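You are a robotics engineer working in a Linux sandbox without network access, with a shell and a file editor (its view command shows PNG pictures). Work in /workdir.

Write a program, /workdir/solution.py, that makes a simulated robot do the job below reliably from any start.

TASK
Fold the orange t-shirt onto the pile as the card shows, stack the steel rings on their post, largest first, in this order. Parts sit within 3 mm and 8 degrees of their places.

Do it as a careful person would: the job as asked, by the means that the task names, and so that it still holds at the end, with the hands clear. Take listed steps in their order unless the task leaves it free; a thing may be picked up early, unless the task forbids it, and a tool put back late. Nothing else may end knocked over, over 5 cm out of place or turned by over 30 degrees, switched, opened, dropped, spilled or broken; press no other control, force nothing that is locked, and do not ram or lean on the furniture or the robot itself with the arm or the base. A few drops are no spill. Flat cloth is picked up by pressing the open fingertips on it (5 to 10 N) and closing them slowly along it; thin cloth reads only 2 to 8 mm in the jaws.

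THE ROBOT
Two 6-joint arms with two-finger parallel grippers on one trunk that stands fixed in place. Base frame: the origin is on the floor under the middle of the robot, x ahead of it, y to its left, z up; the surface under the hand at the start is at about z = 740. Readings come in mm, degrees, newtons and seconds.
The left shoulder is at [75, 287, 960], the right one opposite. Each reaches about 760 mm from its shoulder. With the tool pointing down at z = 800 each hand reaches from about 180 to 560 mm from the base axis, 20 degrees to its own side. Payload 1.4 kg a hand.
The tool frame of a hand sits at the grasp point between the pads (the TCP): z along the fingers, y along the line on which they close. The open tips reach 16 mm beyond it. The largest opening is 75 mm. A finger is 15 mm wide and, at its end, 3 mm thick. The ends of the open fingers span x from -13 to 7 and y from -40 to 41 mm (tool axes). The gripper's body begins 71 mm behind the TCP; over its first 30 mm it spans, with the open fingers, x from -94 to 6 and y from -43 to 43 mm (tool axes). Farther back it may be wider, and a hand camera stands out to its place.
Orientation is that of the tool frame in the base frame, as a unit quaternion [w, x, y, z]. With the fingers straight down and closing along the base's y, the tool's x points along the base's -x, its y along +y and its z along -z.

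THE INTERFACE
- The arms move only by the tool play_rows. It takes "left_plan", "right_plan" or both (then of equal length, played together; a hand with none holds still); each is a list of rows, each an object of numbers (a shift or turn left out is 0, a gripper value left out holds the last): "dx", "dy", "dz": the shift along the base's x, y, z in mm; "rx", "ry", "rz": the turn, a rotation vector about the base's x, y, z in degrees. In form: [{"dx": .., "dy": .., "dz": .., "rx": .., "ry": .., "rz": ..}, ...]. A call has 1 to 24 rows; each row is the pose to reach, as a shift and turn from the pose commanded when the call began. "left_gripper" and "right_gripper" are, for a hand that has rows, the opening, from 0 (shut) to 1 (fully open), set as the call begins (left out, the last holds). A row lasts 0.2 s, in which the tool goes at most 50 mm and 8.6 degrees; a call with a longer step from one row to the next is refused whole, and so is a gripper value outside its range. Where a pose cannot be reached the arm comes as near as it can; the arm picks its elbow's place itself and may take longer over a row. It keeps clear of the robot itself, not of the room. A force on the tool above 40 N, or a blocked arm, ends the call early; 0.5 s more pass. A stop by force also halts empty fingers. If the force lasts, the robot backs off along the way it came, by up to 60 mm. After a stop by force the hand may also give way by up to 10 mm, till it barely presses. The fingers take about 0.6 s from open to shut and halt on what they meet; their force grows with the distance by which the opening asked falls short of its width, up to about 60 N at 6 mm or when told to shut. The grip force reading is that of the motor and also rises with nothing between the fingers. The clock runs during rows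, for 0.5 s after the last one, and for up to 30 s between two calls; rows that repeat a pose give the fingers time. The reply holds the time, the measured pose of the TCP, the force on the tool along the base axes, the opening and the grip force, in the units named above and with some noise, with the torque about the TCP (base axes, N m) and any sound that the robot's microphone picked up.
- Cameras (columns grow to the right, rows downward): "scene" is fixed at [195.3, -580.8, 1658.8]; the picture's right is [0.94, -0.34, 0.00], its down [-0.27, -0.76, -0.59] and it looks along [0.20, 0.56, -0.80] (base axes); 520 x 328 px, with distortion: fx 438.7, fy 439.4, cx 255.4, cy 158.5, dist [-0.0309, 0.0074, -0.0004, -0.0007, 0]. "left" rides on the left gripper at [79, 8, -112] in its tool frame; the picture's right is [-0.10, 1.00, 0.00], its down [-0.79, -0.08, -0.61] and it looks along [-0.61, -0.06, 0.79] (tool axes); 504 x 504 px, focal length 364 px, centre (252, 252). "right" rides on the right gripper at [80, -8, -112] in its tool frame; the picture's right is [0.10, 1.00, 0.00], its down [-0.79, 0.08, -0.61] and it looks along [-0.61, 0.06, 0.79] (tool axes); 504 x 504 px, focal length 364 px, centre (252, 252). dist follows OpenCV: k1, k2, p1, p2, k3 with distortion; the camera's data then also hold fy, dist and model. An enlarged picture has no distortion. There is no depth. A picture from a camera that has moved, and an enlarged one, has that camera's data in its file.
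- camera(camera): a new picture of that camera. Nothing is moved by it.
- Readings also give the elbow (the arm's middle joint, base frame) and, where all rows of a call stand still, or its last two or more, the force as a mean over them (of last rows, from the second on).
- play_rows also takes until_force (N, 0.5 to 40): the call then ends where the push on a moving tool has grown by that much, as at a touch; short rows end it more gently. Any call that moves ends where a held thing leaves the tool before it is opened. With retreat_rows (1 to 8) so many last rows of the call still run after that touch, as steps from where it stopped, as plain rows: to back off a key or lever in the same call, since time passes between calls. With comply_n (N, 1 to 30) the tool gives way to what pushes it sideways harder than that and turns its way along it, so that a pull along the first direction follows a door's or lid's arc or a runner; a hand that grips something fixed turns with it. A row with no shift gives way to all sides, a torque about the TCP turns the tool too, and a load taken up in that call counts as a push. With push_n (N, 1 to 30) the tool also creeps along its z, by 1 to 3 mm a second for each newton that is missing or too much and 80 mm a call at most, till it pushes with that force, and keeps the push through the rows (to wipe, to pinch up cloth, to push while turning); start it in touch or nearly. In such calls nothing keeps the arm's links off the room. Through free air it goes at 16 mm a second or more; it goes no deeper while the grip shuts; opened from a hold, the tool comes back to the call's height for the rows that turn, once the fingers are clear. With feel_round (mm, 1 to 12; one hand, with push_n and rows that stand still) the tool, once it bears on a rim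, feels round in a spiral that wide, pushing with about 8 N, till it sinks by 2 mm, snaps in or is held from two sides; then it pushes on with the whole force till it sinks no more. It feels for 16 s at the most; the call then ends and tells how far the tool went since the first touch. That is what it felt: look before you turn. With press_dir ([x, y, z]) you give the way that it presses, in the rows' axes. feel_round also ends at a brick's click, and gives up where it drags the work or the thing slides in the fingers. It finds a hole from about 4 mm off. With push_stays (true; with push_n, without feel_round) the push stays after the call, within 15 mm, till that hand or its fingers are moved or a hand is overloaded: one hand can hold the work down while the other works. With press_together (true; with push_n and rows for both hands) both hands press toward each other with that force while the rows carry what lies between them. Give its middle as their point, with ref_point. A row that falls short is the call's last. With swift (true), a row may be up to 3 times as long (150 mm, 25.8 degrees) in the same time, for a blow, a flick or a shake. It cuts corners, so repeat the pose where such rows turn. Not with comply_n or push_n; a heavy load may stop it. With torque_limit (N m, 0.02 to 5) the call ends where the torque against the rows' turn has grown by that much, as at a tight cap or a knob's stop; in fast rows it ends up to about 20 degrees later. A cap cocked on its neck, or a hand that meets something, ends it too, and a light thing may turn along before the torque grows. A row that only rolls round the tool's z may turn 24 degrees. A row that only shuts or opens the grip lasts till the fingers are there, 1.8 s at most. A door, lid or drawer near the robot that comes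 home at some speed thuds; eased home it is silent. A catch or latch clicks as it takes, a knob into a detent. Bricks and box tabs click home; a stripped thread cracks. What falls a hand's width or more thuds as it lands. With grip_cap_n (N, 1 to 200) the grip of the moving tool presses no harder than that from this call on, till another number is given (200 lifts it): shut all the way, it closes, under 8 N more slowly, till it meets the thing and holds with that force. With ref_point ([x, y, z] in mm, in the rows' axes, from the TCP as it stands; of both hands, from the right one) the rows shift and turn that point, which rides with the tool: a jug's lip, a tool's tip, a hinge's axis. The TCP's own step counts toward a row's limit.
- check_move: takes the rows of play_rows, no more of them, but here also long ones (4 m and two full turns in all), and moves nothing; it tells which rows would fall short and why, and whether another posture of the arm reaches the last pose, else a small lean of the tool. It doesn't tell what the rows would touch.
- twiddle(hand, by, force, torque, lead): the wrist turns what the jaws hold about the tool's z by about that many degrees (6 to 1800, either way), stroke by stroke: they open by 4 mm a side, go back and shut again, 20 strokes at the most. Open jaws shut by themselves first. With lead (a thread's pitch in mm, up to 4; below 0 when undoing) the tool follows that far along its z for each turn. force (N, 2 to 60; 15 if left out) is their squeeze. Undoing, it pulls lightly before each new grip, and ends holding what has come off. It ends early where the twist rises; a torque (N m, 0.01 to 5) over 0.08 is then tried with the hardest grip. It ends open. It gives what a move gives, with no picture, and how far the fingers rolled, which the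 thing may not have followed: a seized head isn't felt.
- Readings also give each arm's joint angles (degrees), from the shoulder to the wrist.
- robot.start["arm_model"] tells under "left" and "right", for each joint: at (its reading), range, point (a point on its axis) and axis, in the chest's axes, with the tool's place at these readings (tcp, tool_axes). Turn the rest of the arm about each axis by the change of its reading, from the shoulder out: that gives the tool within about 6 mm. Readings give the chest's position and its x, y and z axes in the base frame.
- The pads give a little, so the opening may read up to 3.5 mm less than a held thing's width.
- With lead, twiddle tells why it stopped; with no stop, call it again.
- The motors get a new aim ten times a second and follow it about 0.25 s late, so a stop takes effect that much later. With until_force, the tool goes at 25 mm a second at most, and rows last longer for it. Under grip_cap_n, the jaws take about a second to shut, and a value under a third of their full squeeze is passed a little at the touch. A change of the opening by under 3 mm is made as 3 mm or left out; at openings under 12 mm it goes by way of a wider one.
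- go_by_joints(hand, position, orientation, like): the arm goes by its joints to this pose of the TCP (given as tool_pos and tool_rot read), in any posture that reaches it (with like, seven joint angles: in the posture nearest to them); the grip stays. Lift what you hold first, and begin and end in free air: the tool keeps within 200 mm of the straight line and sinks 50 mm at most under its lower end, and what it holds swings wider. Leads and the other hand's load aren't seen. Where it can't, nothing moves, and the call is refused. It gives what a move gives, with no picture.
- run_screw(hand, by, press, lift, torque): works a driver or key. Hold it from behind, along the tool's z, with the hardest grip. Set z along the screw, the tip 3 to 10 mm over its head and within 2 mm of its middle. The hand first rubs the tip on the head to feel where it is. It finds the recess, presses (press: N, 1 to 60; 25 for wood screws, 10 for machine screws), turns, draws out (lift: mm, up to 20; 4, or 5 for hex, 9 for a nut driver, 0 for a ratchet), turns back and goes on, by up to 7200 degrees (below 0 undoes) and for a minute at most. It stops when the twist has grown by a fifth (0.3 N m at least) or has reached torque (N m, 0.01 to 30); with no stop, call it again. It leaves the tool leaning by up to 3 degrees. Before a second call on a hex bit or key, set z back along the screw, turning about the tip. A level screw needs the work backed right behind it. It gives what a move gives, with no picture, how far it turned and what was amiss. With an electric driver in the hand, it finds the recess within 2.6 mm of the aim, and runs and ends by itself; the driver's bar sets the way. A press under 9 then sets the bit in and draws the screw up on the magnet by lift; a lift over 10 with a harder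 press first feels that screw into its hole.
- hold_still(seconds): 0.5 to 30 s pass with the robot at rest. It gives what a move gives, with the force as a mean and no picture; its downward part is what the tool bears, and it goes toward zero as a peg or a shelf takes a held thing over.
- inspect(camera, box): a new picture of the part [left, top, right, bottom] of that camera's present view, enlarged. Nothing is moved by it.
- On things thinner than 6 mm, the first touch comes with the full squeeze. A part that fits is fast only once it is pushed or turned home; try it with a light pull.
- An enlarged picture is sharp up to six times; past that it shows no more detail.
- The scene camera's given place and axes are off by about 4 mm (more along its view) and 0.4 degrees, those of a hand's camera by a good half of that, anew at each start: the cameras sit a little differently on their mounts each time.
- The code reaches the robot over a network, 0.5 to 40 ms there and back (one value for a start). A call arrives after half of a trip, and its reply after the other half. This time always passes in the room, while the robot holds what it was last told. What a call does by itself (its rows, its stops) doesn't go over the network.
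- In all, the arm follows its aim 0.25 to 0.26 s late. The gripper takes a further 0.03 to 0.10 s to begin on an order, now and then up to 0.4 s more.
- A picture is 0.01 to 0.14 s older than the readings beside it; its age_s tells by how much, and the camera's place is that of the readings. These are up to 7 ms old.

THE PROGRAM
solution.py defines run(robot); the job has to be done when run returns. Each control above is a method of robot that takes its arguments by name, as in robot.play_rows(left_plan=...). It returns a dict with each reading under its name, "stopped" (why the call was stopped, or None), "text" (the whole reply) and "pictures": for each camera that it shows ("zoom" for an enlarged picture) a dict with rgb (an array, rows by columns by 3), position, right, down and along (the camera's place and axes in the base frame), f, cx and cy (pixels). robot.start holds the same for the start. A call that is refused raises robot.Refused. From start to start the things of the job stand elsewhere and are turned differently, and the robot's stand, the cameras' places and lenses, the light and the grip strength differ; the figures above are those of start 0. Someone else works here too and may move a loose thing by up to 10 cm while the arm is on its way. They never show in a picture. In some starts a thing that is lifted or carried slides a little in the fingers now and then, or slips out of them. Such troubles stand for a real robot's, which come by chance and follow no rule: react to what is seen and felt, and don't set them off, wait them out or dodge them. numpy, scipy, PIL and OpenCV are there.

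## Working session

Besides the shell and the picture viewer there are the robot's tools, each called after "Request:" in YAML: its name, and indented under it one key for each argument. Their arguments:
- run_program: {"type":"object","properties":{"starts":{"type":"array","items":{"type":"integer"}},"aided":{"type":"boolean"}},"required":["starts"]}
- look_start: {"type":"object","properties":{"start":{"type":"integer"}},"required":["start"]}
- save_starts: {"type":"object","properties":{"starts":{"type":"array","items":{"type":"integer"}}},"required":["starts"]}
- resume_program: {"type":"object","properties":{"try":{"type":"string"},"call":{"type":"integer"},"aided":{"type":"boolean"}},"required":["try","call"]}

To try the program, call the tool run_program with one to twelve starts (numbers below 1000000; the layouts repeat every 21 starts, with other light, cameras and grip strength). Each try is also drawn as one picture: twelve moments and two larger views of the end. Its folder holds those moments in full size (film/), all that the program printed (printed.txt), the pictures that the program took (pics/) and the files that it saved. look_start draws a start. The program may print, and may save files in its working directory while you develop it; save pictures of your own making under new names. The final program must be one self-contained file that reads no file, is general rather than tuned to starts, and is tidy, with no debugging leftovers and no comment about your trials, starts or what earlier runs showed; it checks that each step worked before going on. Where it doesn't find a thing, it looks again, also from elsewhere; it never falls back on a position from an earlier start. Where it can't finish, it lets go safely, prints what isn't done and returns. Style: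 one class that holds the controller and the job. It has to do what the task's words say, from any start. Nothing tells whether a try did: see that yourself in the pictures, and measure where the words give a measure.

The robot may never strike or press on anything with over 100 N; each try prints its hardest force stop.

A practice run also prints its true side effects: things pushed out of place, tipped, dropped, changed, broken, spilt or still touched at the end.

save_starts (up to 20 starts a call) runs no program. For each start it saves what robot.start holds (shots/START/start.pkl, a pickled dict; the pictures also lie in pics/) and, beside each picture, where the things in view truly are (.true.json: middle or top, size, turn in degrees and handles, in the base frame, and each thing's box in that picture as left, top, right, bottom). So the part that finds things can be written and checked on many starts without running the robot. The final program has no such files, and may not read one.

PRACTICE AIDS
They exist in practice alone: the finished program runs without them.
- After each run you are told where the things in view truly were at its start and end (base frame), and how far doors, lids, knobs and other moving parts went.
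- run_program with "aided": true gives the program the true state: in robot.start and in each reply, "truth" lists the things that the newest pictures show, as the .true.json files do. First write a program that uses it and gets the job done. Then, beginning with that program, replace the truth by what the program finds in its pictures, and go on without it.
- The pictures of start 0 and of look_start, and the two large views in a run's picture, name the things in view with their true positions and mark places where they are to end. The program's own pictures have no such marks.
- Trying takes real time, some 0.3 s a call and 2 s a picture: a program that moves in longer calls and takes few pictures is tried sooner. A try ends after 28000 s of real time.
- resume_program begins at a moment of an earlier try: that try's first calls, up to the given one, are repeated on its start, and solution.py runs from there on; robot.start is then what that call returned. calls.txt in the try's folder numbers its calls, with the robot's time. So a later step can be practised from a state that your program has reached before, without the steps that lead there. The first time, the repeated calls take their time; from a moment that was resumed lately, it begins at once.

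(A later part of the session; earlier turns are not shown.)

```bash
cd /workdir; wc -l src/*.py dev/*.py; cat src/00_head.py src/10_motion.py
```

```text
    96 src/00_head.py
   270 src/10_motion.py
   104 src/20_sight.py
   115 src/30_cloth_sight.py
   327 src/35_fold.py
   341 src/40_rings.py
    38 dev/base.py
   100 dev/c.py
    12 dev/c1.py
    11 dev/c2.py
    13 dev/c3.py
    22 dev/e1.py
    29 dev/e2.py
    27 dev/e3.py
    52 dev/e4.py
   122 dev/e5.py
    24 dev/e6.py
     8 dev/e7.py
    14 dev/e8.py
    25 dev/e9.py
    22 dev/f1.py
    19 dev/k1.py
    13 dev/k2.py
    96 dev/lib.py
    77 dev/mot.py
    24 dev/p1.py
    21 dev/p2.py
    27 dev/p3.py
    47 dev/r1.py
    32 dev/r2.py
    17 dev/s1.py
    39 dev/vis.py
    49 dev/x.py
    77 dev/y.py
  2310 total
"""Folds the t-shirt onto the pile, then stacks the rings on their post."""
import cv2
import numpy as np
from scipy.optimize import least_squares
from scipy.spatial.transform import Rotation

HANDS = ('left', 'right')
SIDE = {'left': 1, 'right': -1}
JOINTS = [0, 1, 3, 4, 5, 6]
ROW = ('dx', 'dy', 'dz', 'rx', 'ry', 'rz')
TABLE = 740.0
OPEN = 75.0
TIP = np.array([-3.0, 0.0, 16.0])
TCP = FREE = np.zeros(3)
UP = np.array([0.0, 0.0, 1.0])
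STIFFNESS = np.array([1400, 1400, 1400, 170, 170, 170])
SLIDING = 0.4
EVEN = (1.0, 1.0, 2.0)
LEVEL = (2.5, 0.6, 2.0)

HALF_SHIRT = np.array([[0, 0], [0, 166.5], [265, 166.5], [249, 205], [343, 257], [411, 144],
                       [438, 68], [450, 54], [440, 36], [435, 18], [434, 0]])
SHIRT = np.vstack([HALF_SHIRT, (HALF_SHIRT * [1, -1])[-2:0:-1]])
LENGTH, CUFF, SLANT = 450.0, np.array([296.0, 231.0]), 29.0
STRIP = np.array([440.0, 180.0])
BOX = np.array([[-0.5, -0.5], [-0.5, 0.5], [0.5, 0.5], [0.5, -0.5]])
PILE, PILE_TOP, PRINT_BACK = np.array([220.0, 180.0]), TABLE + 42, 12.0

RINGS = (58.0, 49.0, 40.0, 31.0)
HOLE, THICK = 12.0, 12.0
PLATE, PLATE_TOP, POST = 63.6, TABLE + 8, 63.5
TALL, CARRY = TABLE + 80, TABLE + 120
LEANS = (0, 14, 22, 30, 38, 46, 52)
CLOSE_UP = (85, 0, 420, 335)


def vec(*values):
    return np.array(values, float)


def unit(v):
    return np.asarray(v, float) / np.linalg.norm(v)


def turn(degrees):
    """Rotation matrix of a rotation vector given in degrees."""
    return cv2.Rodrigues(np.radians(np.asarray(degrees, float)))[0]


def turn_of(matrix):
    return np.degrees(Rotation.from_matrix(matrix).as_rotvec())


def attitude(yaw, tilt=0.0, pitch=0.0):
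    """Tool pointing down, pitched about its closing line, tilted along it, then yawed."""
    return turn([0, 0, yaw]) @ turn([tilt, 0, 0]) @ turn([0, -pitch, 0]) @ np.diag([-1.0, 1, -1])


def heading(v):
    return np.degrees(np.arctan2(v[1], v[0]))


def flat(v):
    return vec(v[0], v[1], 0)


def apart(a, b):
    """Distance as seen from above."""
    return np.linalg.norm(a[..., :2] - b[..., :2], axis=-1)


class Unfinished(Exception):
    pass


class Job:
    def __init__(self, robot):
        self.robot = robot
        self.state = dict(robot.start)
        chest = vec(*robot.start['chest position'])
        self.arms = {}
        for hand in HANDS:
            m = robot.start['arm_model'][hand]
            self.arms[hand] = dict(
                at=np.array(m['at'])[JOINTS], range=np.array(m['range'], float)[JOINTS],
                points=np.array(m['point'])[JOINTS] + chest,
                axes=np.array([unit(m['axis'][i]) for i in JOINTS]), tcp=m['tcp'] + chest,
                rot=Rotation.from_matrix(np.array(m['tool_axes']).T).as_matrix())
        self.sent = {hand: self.joints(hand) for hand in HANDS}
        self.goal = {hand: self.joints(hand) for hand in HANDS}
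        self.lag = {hand: vec(0.38, 1.1, 0.55, 1.0, 0.85, 0.85) for hand in HANDS}
        self.load = {hand: FREE for hand in HANDS}
        self.drag = {hand: 0.0 for hand in HANDS}
        self.loose, self.missed, self.adrift = [], [], set()
        self.bend = 35
        self.skew = self.shirt = self.pile = self.perch = self.plate = self.post = None

    # ------------------------------------------------------------------- arms

    def call(self, name, **arguments):
        reply = getattr(self.robot, name)(**arguments)
        self.state.update(reply)
        return reply

    def joints(self, hand):
        """The joint readings, made to agree with the steadier reading of the tool's place."""
        q = np.array(self.state[hand + '_joint angles'], float)[JOINTS]
        tcp, _, points, axes = self.chain(hand, q)
        jac = np.radians(np.cross(axes, tcp - points).T)
        return q + np.linalg.solve(jac.T @ jac + np.eye(6), jac.T @ (self.state[hand + '_tool_pos'] - tcp))

    def opening(self, hand):
        return self.state[hand + '_opening']

    def chain(self, hand, q):
        """TCP, tool axes, and a point on and the direction of every joint axis."""
        arm = self.arms[hand]
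        rot, shift, points, axes = np.eye(3), np.zeros(3), [], []
        for point, axis, angle in zip(arm['points'], arm['axes'], q - arm['at']):
            points.append(rot @ point + shift)
            axes.append(rot @ axis)
            step = turn(axis * angle)
            shift = shift + rot @ (point - step @ point)
            rot = rot @ step
        return rot @ arm['tcp'] + shift, rot @ arm['rot'], np.array(points), np.array(axes)

    def pose(self, hand, q=None, point=TIP):
        tcp, rot = self.chain(hand, self.joints(hand) if q is None else q)[:2]
        return tcp + rot @ point, rot

    def aim(self, hand, point=TIP):
        return self.pose(hand, self.goal[hand], point)

    def bearing(self, hand, place):
        return heading(place - self.arms[hand]['points'][0])

    def solve(self, hand, place, rot, q, point=TIP, give=EVEN):
        """Joints that put a point of the tool at a place, as nearly in the attitude as they can.

        give weighs a miss about the tool's x, y and z."""
        low, high = (self.arms[hand]['range'] + [3, -3]).T
        low[2], low[4], high[4] = self.bend, 18, 162
        q = np.clip(q, low, high)
        weight = 12 * np.array(give)[:, None] * rot.T
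        for _ in range(60):
            tcp, now, points, axes = self.chain(hand, q)
            at = tcp + now @ point
            miss = np.r_[place - at, weight @ cv2.Rodrigues(rot @ now.T)[0].ravel()]
            jac = np.vstack([np.cross(axes, at - points).T, weight @ axes.T])
            free = np.ones(6, bool)
            for _ in range(3):
                j = jac * free
                step = np.degrees(np.linalg.solve(j.T @ j + 4 * np.eye(6), j.T @ miss))
                stuck = ((q <= low) & (step < 0)) | ((q >= high) & (step > 0))
                if not stuck.any():
                    break
                free &= ~stuck
            size = np.abs(step).max()
            q = np.clip(q + step * min(1, 12 / max(size, 1e-9)), low, high)
            if size < 0.01:
                break
        return q

    def reach(self, hand, place, rot, point=TIP, give=EVEN):
        """Joints for a pose, sought from the arm's plain posture."""
        bearing = self.bearing(hand, place)
        roll = (heading(rot[:, 1]) - 90 - bearing + 180) % 360 - 180
        seed = vec(-SIDE[hand] * bearing, 30, 85, 60, 90, SIDE[hand] * np.clip(roll, -110, 110))
        return self.solve(hand, place, rot, seed, point, give)

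    def can_reach(self, hand, place, rot, bend=36):
        """Whether the hand gets to a pose with its elbow still bent by this much."""
        q = self.reach(hand, place, rot)
        at, now = self.pose(hand, q)
        return q[2] > bend and max(np.linalg.norm(at - place), np.linalg.norm(turn_of(now @ rot.T))) < 1

    @staticmethod
    def friction(q):
        """How far each joint's command must lead for it to move down, and up."""
        lift = max(q[1], -10)
        return (-vec(0.35, 0.65 + 0.024 * lift, 1.0, 1.05, 0.85, 0.9),
                vec(0.35, 0.9 + 0.008 * lift, 0.75, 1.05, 0.85, 0.9))

    def sag(self, hand, q, force):
        """How far each soft joint's command must lead for the fingertips to push with a force."""
        tcp, rot, points, axes = self.chain(hand, q)
        return np.cross(axes, tcp + rot @ TIP - points) @ force / STIFFNESS

    def shift(self, hand, start, end):
        """The row that takes the tool from one set of joints to another."""
        (a, ra), (b, rb) = self.chain(hand, start)[:2], self.chain(hand, end)[:2]
        return np.r_[b - a, turn_of(rb @ ra.T)]

    def split(self, start, end):
        """Joint commands from one to another, for each hand, in steps that a row can take."""
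        moves = [self.shift(hand, start[hand], end[hand]) for hand in end]
        if all(np.linalg.norm(m[:3]) < 49 and np.linalg.norm(m[3:]) < 8.4 for m in moves):
            return [end]
        middle = {hand: (start[hand] + end[hand]) / 2 for hand in end}
        return self.split(start, middle) + self.split(middle, end)

    def send(self, rows, width=None):
        """Plays joint commands, a list for each hand. False if the call was stopped."""
        steps = [self.sent]
        for step in zip(*rows.values()):
            steps += self.split(steps[-1], dict(zip(rows, step)))
        grips = {} if width is None else {
            hand + '_gripper': float(np.clip(width / OPEN, 0, 1)) for hand in rows}
        for first in range(1, len(steps), 24):
            part = steps[first:first + 24]
            plans = {hand + '_plan': [dict(zip(ROW, map(float, self.shift(hand, self.sent[hand], step[hand]))))
                                      for step in part] for hand in rows}
            reply = self.call('play_rows', **plans, **grips)
            self.sent = dict(self.sent, **part[-1])
            if reply['stopped'] or 'hand out of reach' in reply['text']:
                for hand in rows:
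                    q = self.goal[hand] = self.joints(hand)
                    self.load[hand] = FREE
                    self.adrift.add(hand)
                    self.sent[hand] = q if reply['stopped'] else q + np.clip(self.sent[hand] - q, *self.friction(q))
                return False
        return True

    def drive(self, goals, width=None, hold=0, force=FREE):
        """Moves through joint goals, leading each joint by its friction and by its share of a force.

        After a stop the robot's own aim is not known; it is told from where the hand next comes to rest."""
        rows = {}
        for hand, way in goals.items():
            q = self.joints(hand)
            lead, rows[hand] = self.sent[hand] - q - self.sag(hand, q, self.load[hand]), []
            low, high = (self.arms[hand]['range'] + [0.3, -0.3]).T
            push = force - self.drag[hand] * (force[2] < 0) * UP
            for goal in way:
                lead = np.clip(lead + 8 * (goal - q), *self.friction(goal))
                rows[hand].append(np.clip(goal + lead + self.sag(hand, goal, push), low, high))
                q = goal
            rows[hand] += rows[hand][-1:] * hold
            self.goal[hand], self.load[hand] = way[-1], push
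        done = self.send(rows, width)
        for hand in self.adrift & set(goals) if done and hold and not force.any() else ():
            self.adrift.remove(hand)
            if np.linalg.norm(self.miss(hand)) > 4:
                self.sent[hand] = self.sent[hand] - self.goal[hand] + self.joints(hand)
        return done

    def follow(self, paths, width=None, hold=0, point=TIP, give=EVEN, force=FREE):
        """Takes a point of each tool through its list of poses, one to a row."""
        goals = {}
        for hand, poses in paths.items():
            q, goals[hand] = self.goal[hand], []
            for place, rot in poses:
                q = self.solve(hand, place, rot, q, point, give)
                goals[hand].append(q)
        return self.drive(goals, width, hold, force)

    def move(self, targets, width=None, pace=40, point=TIP, **options):
        """Straight to a pose for each hand; an attitude of None keeps the present one."""
        ends = {}
        for hand, (place, rot) in targets.items():
            start, now = self.aim(hand, point)
            ends[hand] = start, now, place - start, turn_of((now if rot is None else rot) @ now.T)
        n = int(np.ceil(max(max(np.linalg.norm(way) / pace, np.linalg.norm(swing) / 7.5, 1)
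                            for _, _, way, swing in ends.values())))
        paths = {hand: [(start + way * k / n, turn(swing * k / n) @ now) for k in range(1, n + 1)]
                 for hand, (start, now, way, swing) in ends.items()}
        return self.follow(paths, width, point=point, **options)

    def move_by(self, hands, way, width=None, **options):
        return self.move({hand: (self.aim(hand)[0] + way, None) for hand in hands}, width, **options)

    def travel(self, targets, width=None, hold=0, point=TIP, give=EVEN):
        """Goes through free air by the joints, never sinking below the lower end of the way."""
        ends = {hand: (self.goal[hand], self.reach(hand, place, rot, point, give))
                for hand, (place, rot) in targets.items()}
        n = int(np.ceil(max(max(np.linalg.norm(self.shift(hand, a, b)[:3]) / 40,
                                np.abs(b - a).max() / 7, 1) for hand, (a, b) in ends.items())))
        goals = {hand: [] for hand in ends}
        for hand, (start, end) in ends.items():
            low, high = self.pose(hand, start)[0][2], self.pose(hand, end)[0][2]
            for k in range(1, n):
                q = start + (end - start) * k / n
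                at, now = self.pose(hand, q)
                at[2] = low + (high - low) * k / n
                goals[hand].append(self.solve(hand, at, now, q))
            goals[hand].append(end)
        self.drive(goals, width, hold)
        astray = [hand for hand, (_, end) in ends.items()
                  if np.linalg.norm(self.shift(hand, self.joints(hand), end)[:3]) > 12]
        for hand in astray:
            self.sent[hand] = self.sent[hand] - self.goal[hand] + self.joints(hand)
        return not astray or self.drive({hand: [ends[hand][1]] for hand in astray}, width, hold)

    def alight(self, hands):
        """Backs off and comes down to the goal again.

        Each joint then arrives from the same side every time, and stops short by a known lag."""
        rows, sides = {}, {}
        for hand in hands:
            goal, (place, rot) = self.goal[hand], self.aim(hand)
            up = self.solve(hand, place + 28 * UP, rot, goal) - goal
            sides[hand] = np.where(up < -0.01, -1, 1)
            back = sides[hand] * np.maximum(np.abs(up), (2, 6.3, 5, 5, 4.2, 4.2))
            rows[hand] = [goal - sides[hand] * self.lag[hand] + back * k / 3 for k in (3, 3, 2, 1, 0, 0)]
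        done = self.send(rows)
        for hand in hands:
            seen = sides[hand] * (self.joints(hand) - self.sent[hand])
            self.lag[hand] += 0.7 * np.clip(seen - self.lag[hand], -0.8, 0.8) * done
        return done

    def miss(self, hand):
        """How far the fingertips are from their goal."""
        return self.pose(hand)[0] - self.aim(hand)[0]

    def settle(self, hands, within=2.0, tries=2):
        """Corrects, in free air, what the soft joints have left of the last move."""
        for _ in range(tries):
            off = [hand for hand in hands if np.linalg.norm(self.miss(hand)) > within]
            if not off or not self.alight(off):
                break

    def nudge(self, hand, way, pace=5):
        """Goes on from where the tool has got to, with the joints' lag left as it is."""
        q, (place, rot) = self.joints(hand), self.pose(hand)
        n = int(np.ceil(np.linalg.norm(way) / pace + 1e-6))
        goals = [self.solve(hand, place + way * min(k / n, 1), rot, q) for k in range(1, n + 2)]
        self.goal[hand] = goals[-1]
        return self.send({hand: [self.sent[hand] + goal - q for goal in goals]})

    def grip(self, hands, width, rows=1):
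        return self.send({hand: [self.sent[hand]] * rows for hand in hands}, width)

    def rise(self, hand, height=CARRY):
        """Goes straight up to a height, if it is lower."""
        if self.aim(hand)[0][2] < height - 5:
            self.move({hand: (flat(self.aim(hand)[0]) + height * UP, None)}, pace=25)

    def park(self, hand):
        place = vec(270, 330 * SIDE[hand], 960)
        if np.linalg.norm(self.aim(hand)[0] - place) > 20:
            self.travel({hand: (place, attitude(0))})

    def at_level(self, hand, place):
        """A place, raised or lowered to where the fingertips are."""
        return flat(place) + self.pose(hand)[0][2] * UP

    def touch_down(self, targets, force, give=EVEN):
        """Lowers the fingertips onto a surface about here, till they bear on it with about this force."""
        self.follow({hand: [(place + height * UP, rot) for height in (20, 12, 6)]
                     for hand, (place, rot) in targets.items()}, give=give)
        targets = dict(targets)
        for _ in range(8):
            done = self.follow({hand: [(self.at_level(hand, place) - depth * UP, rot) for depth in (1, 3)]
                                for hand, (place, rot) in targets.items()}, hold=1, give=give, force=-force * UP)
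            if not done:
                break
            for hand, (place, _) in list(targets.items()):
                felt, yields = self.state[hand + '_force'][2], (apart(place, self.arms[hand]['points'][0]) / 283) ** 2
                halted = 3 - self.miss(hand)[2] < 0.45 * (3 + force * yields)
                if halted and felt < force / 2 and self.drag[hand] < 6:
                    self.drag[hand] += 2
                elif halted or felt > force + 7:
                    del targets[hand]
            if not targets:
                break
        return done
```

```bash
cd /workdir; cat src/20_sight.py src/30_cloth_sight.py
```

```text
    # --------------------------------------------------------------- pictures

    def look(self, camera, box=None):
        """A picture with its camera's place; the box, if given, is enlarged."""
        if box is None:
            picture = self.call('camera', camera=camera)['pictures'][camera]
        else:
            box = [int(side) for side in box]
            picture = self.call('inspect', camera=camera, box=box)['pictures']['zoom']
        pivot = self.state.get(camera + '_tool_pos', picture['position'])
        return dict(rgb=np.asarray(picture['rgb'], np.float32), eye=vec(*picture['position']),
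                    axes=np.column_stack([picture[k] for k in ('right', 'down', 'along')]),
                    f=picture['f'], centre=vec(picture['cx'], picture['cy']) - 0.5,
                    pivot=vec(*pivot), on_hand=camera in HANDS)

    @staticmethod
    def corrected(view, swing, shift=0):
        """The view of a camera that is truly turned about its pivot, and shifted, by this much."""
        rot = turn(swing)
        return dict(view, axes=rot @ view['axes'],
                    eye=view['pivot'] + shift + rot @ (view['eye'] - view['pivot']))

    @staticmethod
    def project(view, points):
        d = (points - view['eye']) @ view['axes']
        return view['f'] * d[..., :2] / np.maximum(d[..., 2:], 1) + view['centre']

    @staticmethod
    def ground(view, pixels, height):
        """Where the rays through pixels meet a level."""
        flat = (pixels - view['centre']) / view['f']
        rays = np.concatenate([flat, np.ones_like(flat[..., :1])], -1) @ view['axes'].T
        return view['eye'] + rays * (height - view['eye'][2]) / np.minimum(rays[..., 2:], -1e-3)

    @staticmethod
    def sample(image, pixels):
        grid = pixels.astype(np.float32)
        return cv2.remap(image, grid[..., 0], grid[..., 1], cv2.INTER_LINEAR,
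                         borderMode=cv2.BORDER_REPLICATE)

    def traced(self, view, points, tangents):
        """Pixels of an outline, and its normals there."""
        pixels = self.project(view, points)
        along = self.project(view, points + 0.01 * tangents) - pixels
        along /= np.linalg.norm(along, axis=-1, keepdims=True) + 1e-12
        return pixels, along[..., ::-1] * [-1, 1]

    @staticmethod
    def tones(view):
        return np.log(cv2.GaussianBlur(view['rgb'], (0, 0), 0.8) + 25)

    def grain(self, view):
        """The direction of the edge at each pixel, as a doubled angle that fades where there is none."""
        gy, gx = np.gradient(self.tones(view), axis=(0, 1))
        xx, xy, yy = (cv2.GaussianBlur((a * b).sum(2), (0, 0), 0.9)
                      for a, b in ((gx, gx), (gx, gy), (gy, gy)))
        return np.dstack([xx - yy, 2 * xy]) / (xx + yy + 6e-4)[..., None]

    def evidence(self, view, grain, points, tangents):
        """For each of many outlines, how well it lies on edges: from 0 to 1."""
        pixels, normal = self.traced(view, points, tangents)
        seen = self.sample(grain, pixels)
        fit = seen[..., 0] * (normal[..., 0] ** 2 - normal[..., 1] ** 2)
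        fit += seen[..., 1] * 2 * normal[..., 0] * normal[..., 1]
        return (fit * ((pixels >= 0) & (pixels < grain.shape[1::-1])).all(-1)).mean(-1)

    def snap(self, image, outline, start, spread, reaches, least, falling=False):
        """Fits the parameters of an outline to the nearest edges across it.

        Gives them with the share of the outline that ends up on an edge."""
        x = start
        for reach in reaches:
            pixels, normal = outline(x)
            steps = np.arange(-reach - 0.75, reach + 0.8, 0.5)
            cuts = self.sample(image, pixels[:, None] + normal[:, None] * steps[:, None])
            rise = cuts[:, 2:] - cuts[:, :-2]
            power = -rise if falling else np.linalg.norm(rise, axis=-1)
            steps, index = steps[1:-1], np.arange(len(pixels))
            best = np.clip((power / (1 + (steps / reach) ** 2)).argmax(1), 1, len(steps) - 2)
            a, b, c = (power[index, best + k] for k in (-1, 0, 1))
            across = steps[best] + np.clip(0.25 * (a - c) / np.minimum(a - 2 * b + c, -1e-9), -1, 1)
            found = pixels + normal * across[:, None]
            good = (b > least) & ((found > 2) & (found < vec(*image.shape[1::-1]) - 3)).all(1)

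            def misses(x):
                off = ((outline(x)[0] - found) * normal).sum(1)[good] / (0.3 + 0.1 * reach)
                return np.r_[np.sign(off) * np.sqrt(np.log1p(off ** 2)), (x - start) / spread]

            x = least_squares(misses, x, x_scale=spread, max_nfev=15).x
        return x, (np.abs(misses(x)[:-len(x)]) < 1.3).sum() / len(pixels)

    @staticmethod
    def in_sight(view, pixels):
        """Which pixels lie in the picture and clear of the camera's own shut fingers."""
        across, down = np.moveaxis((pixels - view['centre']) / view['f'], -1, 0)
        clear = (np.abs(across) > 0.72 * (down + 0.21)) & (down < 0.38) | (not view['on_hand'])
        return clear & ((pixels >= 2) & (pixels < vec(*view['rgb'].shape[1::-1]) - 3)).all(-1)

    def from_above(self, view, image, height, xs, ys):
        """An image of the view laid on a level, the places of its pixels, and which of them are seen."""
        places = np.dstack(np.meshgrid(np.arange(*xs), np.arange(*ys), [height], indexing='ij'))
        pixels = self.project(view, places)
        return self.sample(image, pixels), places, self.in_sight(view, pixels)

    # ----------------------------------------------------------- seeing cloth

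    @staticmethod
    def cloth(view):
        """1 where the picture shows orange cloth, print and all, else 0."""
        red, green, blue = cv2.split(cv2.GaussianBlur(view['rgb'], (0, 0), 0.8))
        warm = ((red - blue > 0.46 * (red + 10)) & (green > 0.36 * red) & (red > 50)).astype(np.uint8)
        warm = cv2.morphologyEx(warm, cv2.MORPH_OPEN, np.ones((3, 3)))
        outlines = cv2.findContours(warm, cv2.RETR_EXTERNAL, cv2.CHAIN_APPROX_NONE)[0]
        return cv2.drawContours(warm, outlines, -1, 1, cv2.FILLED).astype(np.float32)

    def rim(self, view):
        """The pixels at which the cloth borders on the bare table."""
        cloth = self.cloth(view)
        bare = ((view['rgb'].min(2) > 60) & (cloth == 0)).astype(np.uint8)
        bare = cv2.dilate(cv2.erode(bare, np.ones((3, 3))), np.ones((9, 9)))
        pixels = np.argwhere((cv2.dilate(cloth, np.ones((3, 3))) > cv2.erode(cloth, np.ones((3, 3))))
                             & (bare > 0))[:, ::-1]
        return pixels[self.in_sight(view, pixels)]

    @staticmethod
    def frame(pose):
        """Origin on the table, and axes, of a thing at x, y and yaw."""
        return vec(pose[0], pose[1], TABLE), turn([0, 0, pose[2]])

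    def local(self, pose, points):
        origin, axes = self.frame(pose)
        return ((points - origin) @ axes)[..., :2]

    @staticmethod
    def outside(points, outline):
        """How far points lie outside an outline; below zero within it."""
        sides = np.roll(outline, -1, 0) - outline
        ways = points[:, None] - outline
        ways -= np.clip((ways * sides).sum(-1) / (sides ** 2).sum(-1), 0, 1)[..., None] * sides
        nearest = np.linalg.norm(ways, axis=-1).argmin(1)
        way, side = ways[np.arange(len(points)), nearest], sides[nearest]
        return np.linalg.norm(way, axis=1) * np.sign(side[:, 0] * way[:, 1] - side[:, 1] * way[:, 0])

    def locate(self, view, outline, height):
        """The rough pose at which an outline covers cloth best, and how well it does: up to 1."""
        cloth, places, seen = self.from_above(view, self.cloth(view), height, (0, 900, 4), (-600, 800, 4))
        signs, middle, best = np.float32((2 * cloth - 1) * seen), outline.mean(0), (None, -1)
        for yaw in range(-28, 29, 4):
            rot = turn([0, 0, yaw])[:2, :2]
            corners = np.int32((outline - middle) @ rot.T / 4 + 90.5)[:, ::-1]
            stamp = cv2.fillPoly(np.zeros((181, 181), np.float32), [corners], 1)
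            scores = cv2.filter2D(signs, -1, 2 * stamp - cv2.dilate(stamp, np.ones((15, 15))),
                                  borderType=cv2.BORDER_CONSTANT)
            scores /= cv2.dilate(stamp, np.ones((15, 15))).sum()
            if scores.max() > best[1]:
                place = places.reshape(-1, 3)[scores.argmax(), :2] - rot @ middle
                best = vec(*place, yaw), scores.max()
        return best

    def fit_outline(self, views, outline, height, poses, trust=1.0, known=None):
        """One pose of an outline that suits all views, each of which has shown it at a rough pose.

        Also gives how the first view's camera is truly turned and shifted."""
        rims = []
        for view, pose in zip(views, poses):
            pixels = self.rim(view)
            near = np.abs(self.outside(self.local(pose, self.ground(view, pixels, height)), outline)) < 30
            rims.append(pixels[near][::1 + near.sum() // 200])
        doubts = np.concatenate([np.repeat([3.0 if view['on_hand'] else 0.4, 4.0], 3) for view in views])

        def misses(x, scale):
            off = np.concatenate([
                self.outside(self.local(x, self.ground(self.corrected(view, *skew), pixels, height)), outline)
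                for view, pixels, skew in zip(views, rims, x[3:].reshape(-1, 2, 3))])
            return np.r_[np.sign(off) * np.sqrt(np.log1p((off / scale) ** 2)), trust * x[3:] / doubts,
                         [] if known is None else (x[:3] - known) * (3, 3, 15)]

        x = np.r_[poses[0], 0 * doubts]
        for scale in (15, 5, 2):
            x = least_squares(misses, x, args=[scale], max_nfev=20).x
        return x[:3], x[3:9].reshape(2, 3)

    def fit_box(self, points, yaw, size):
        """Pose and size of the rectangle, about this large and turned by about this yaw, that a rim follows."""
        centre, _, angle = cv2.minAreaRect(np.float32(points[:, :2]))
        pose = vec(*centre, (angle - yaw + 45) % 90 - 45 + yaw)
        x = least_squares(lambda x: np.r_[self.outside(self.local(x, points), BOX * x[3:]), x[3:] - size],
                          np.r_[pose, np.ptp(self.local(pose, points), axis=0)], loss='soft_l1', f_scale=3).x
        return x[:3], x[3:]

    def fit_part(self, view, outline, pose, spot):
        """Where a spot on a flat outline, expected at a pose, lies in a view from close by; or None."""
        points = self.local(pose, self.ground(view, self.rim(view), TABLE + 3))
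        points = points[apart(points, spot) < 110][::4]
        if len(points) < 60:
            return None
        shift = min(np.mgrid[-64:65:8, -64:65:8].reshape(2, -1).T,
                    key=lambda shift: np.abs(self.outside(points[::3] - shift, outline)).clip(0, 10).mean())
        fit = least_squares(
            lambda x: np.r_[self.outside(spot + (points - x[:2] - spot) @ turn([0, 0, x[2]])[:2, :2], outline), x[2]],
            vec(*shift, 0), loss='soft_l1', f_scale=3)
        origin, axes = self.frame(pose)
        return origin + axes[:, :2] @ (spot + fit.x[:2]) if (np.abs(fit.fun) < 7).mean() > 0.7 else None

    def print_in(self, view, height):
        """Pose of the folded shirt whose round print, half of it yellow, is wholly in view; or None."""
        (red, green, blue), cloth = cv2.split(cv2.GaussianBlur(view['rgb'], (0, 0), 0.8)), self.cloth(view) > 0
        if not cloth.any():
            return None
        yellow = (green / (red + 1) > 0.45 + np.median((green / (red + 1))[cloth]) / 2) & (blue < 0.7 * green)
        yellow, places, seen = self.from_above(view, np.float32(yellow & cloth), height, (140, 540), (-480, 100))
        yellow = cv2.morphologyEx(np.float32(yellow * seen > 0.5), cv2.MORPH_OPEN, np.ones((3, 3)))
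        middle = places.reshape(-1, 3)[cv2.blur(yellow, (61, 61)).argmax()]
        points = places[(yellow > 0) & (apart(places, middle) < 60), :2]
        if not 1300 < len(points) < 3600:
            return None
        diagonal = np.linalg.eigh(np.cov(points.T))[1][:, 1]
        return vec(*points.mean(0), (heading(diagonal) + 45) % 180 - 90)
```

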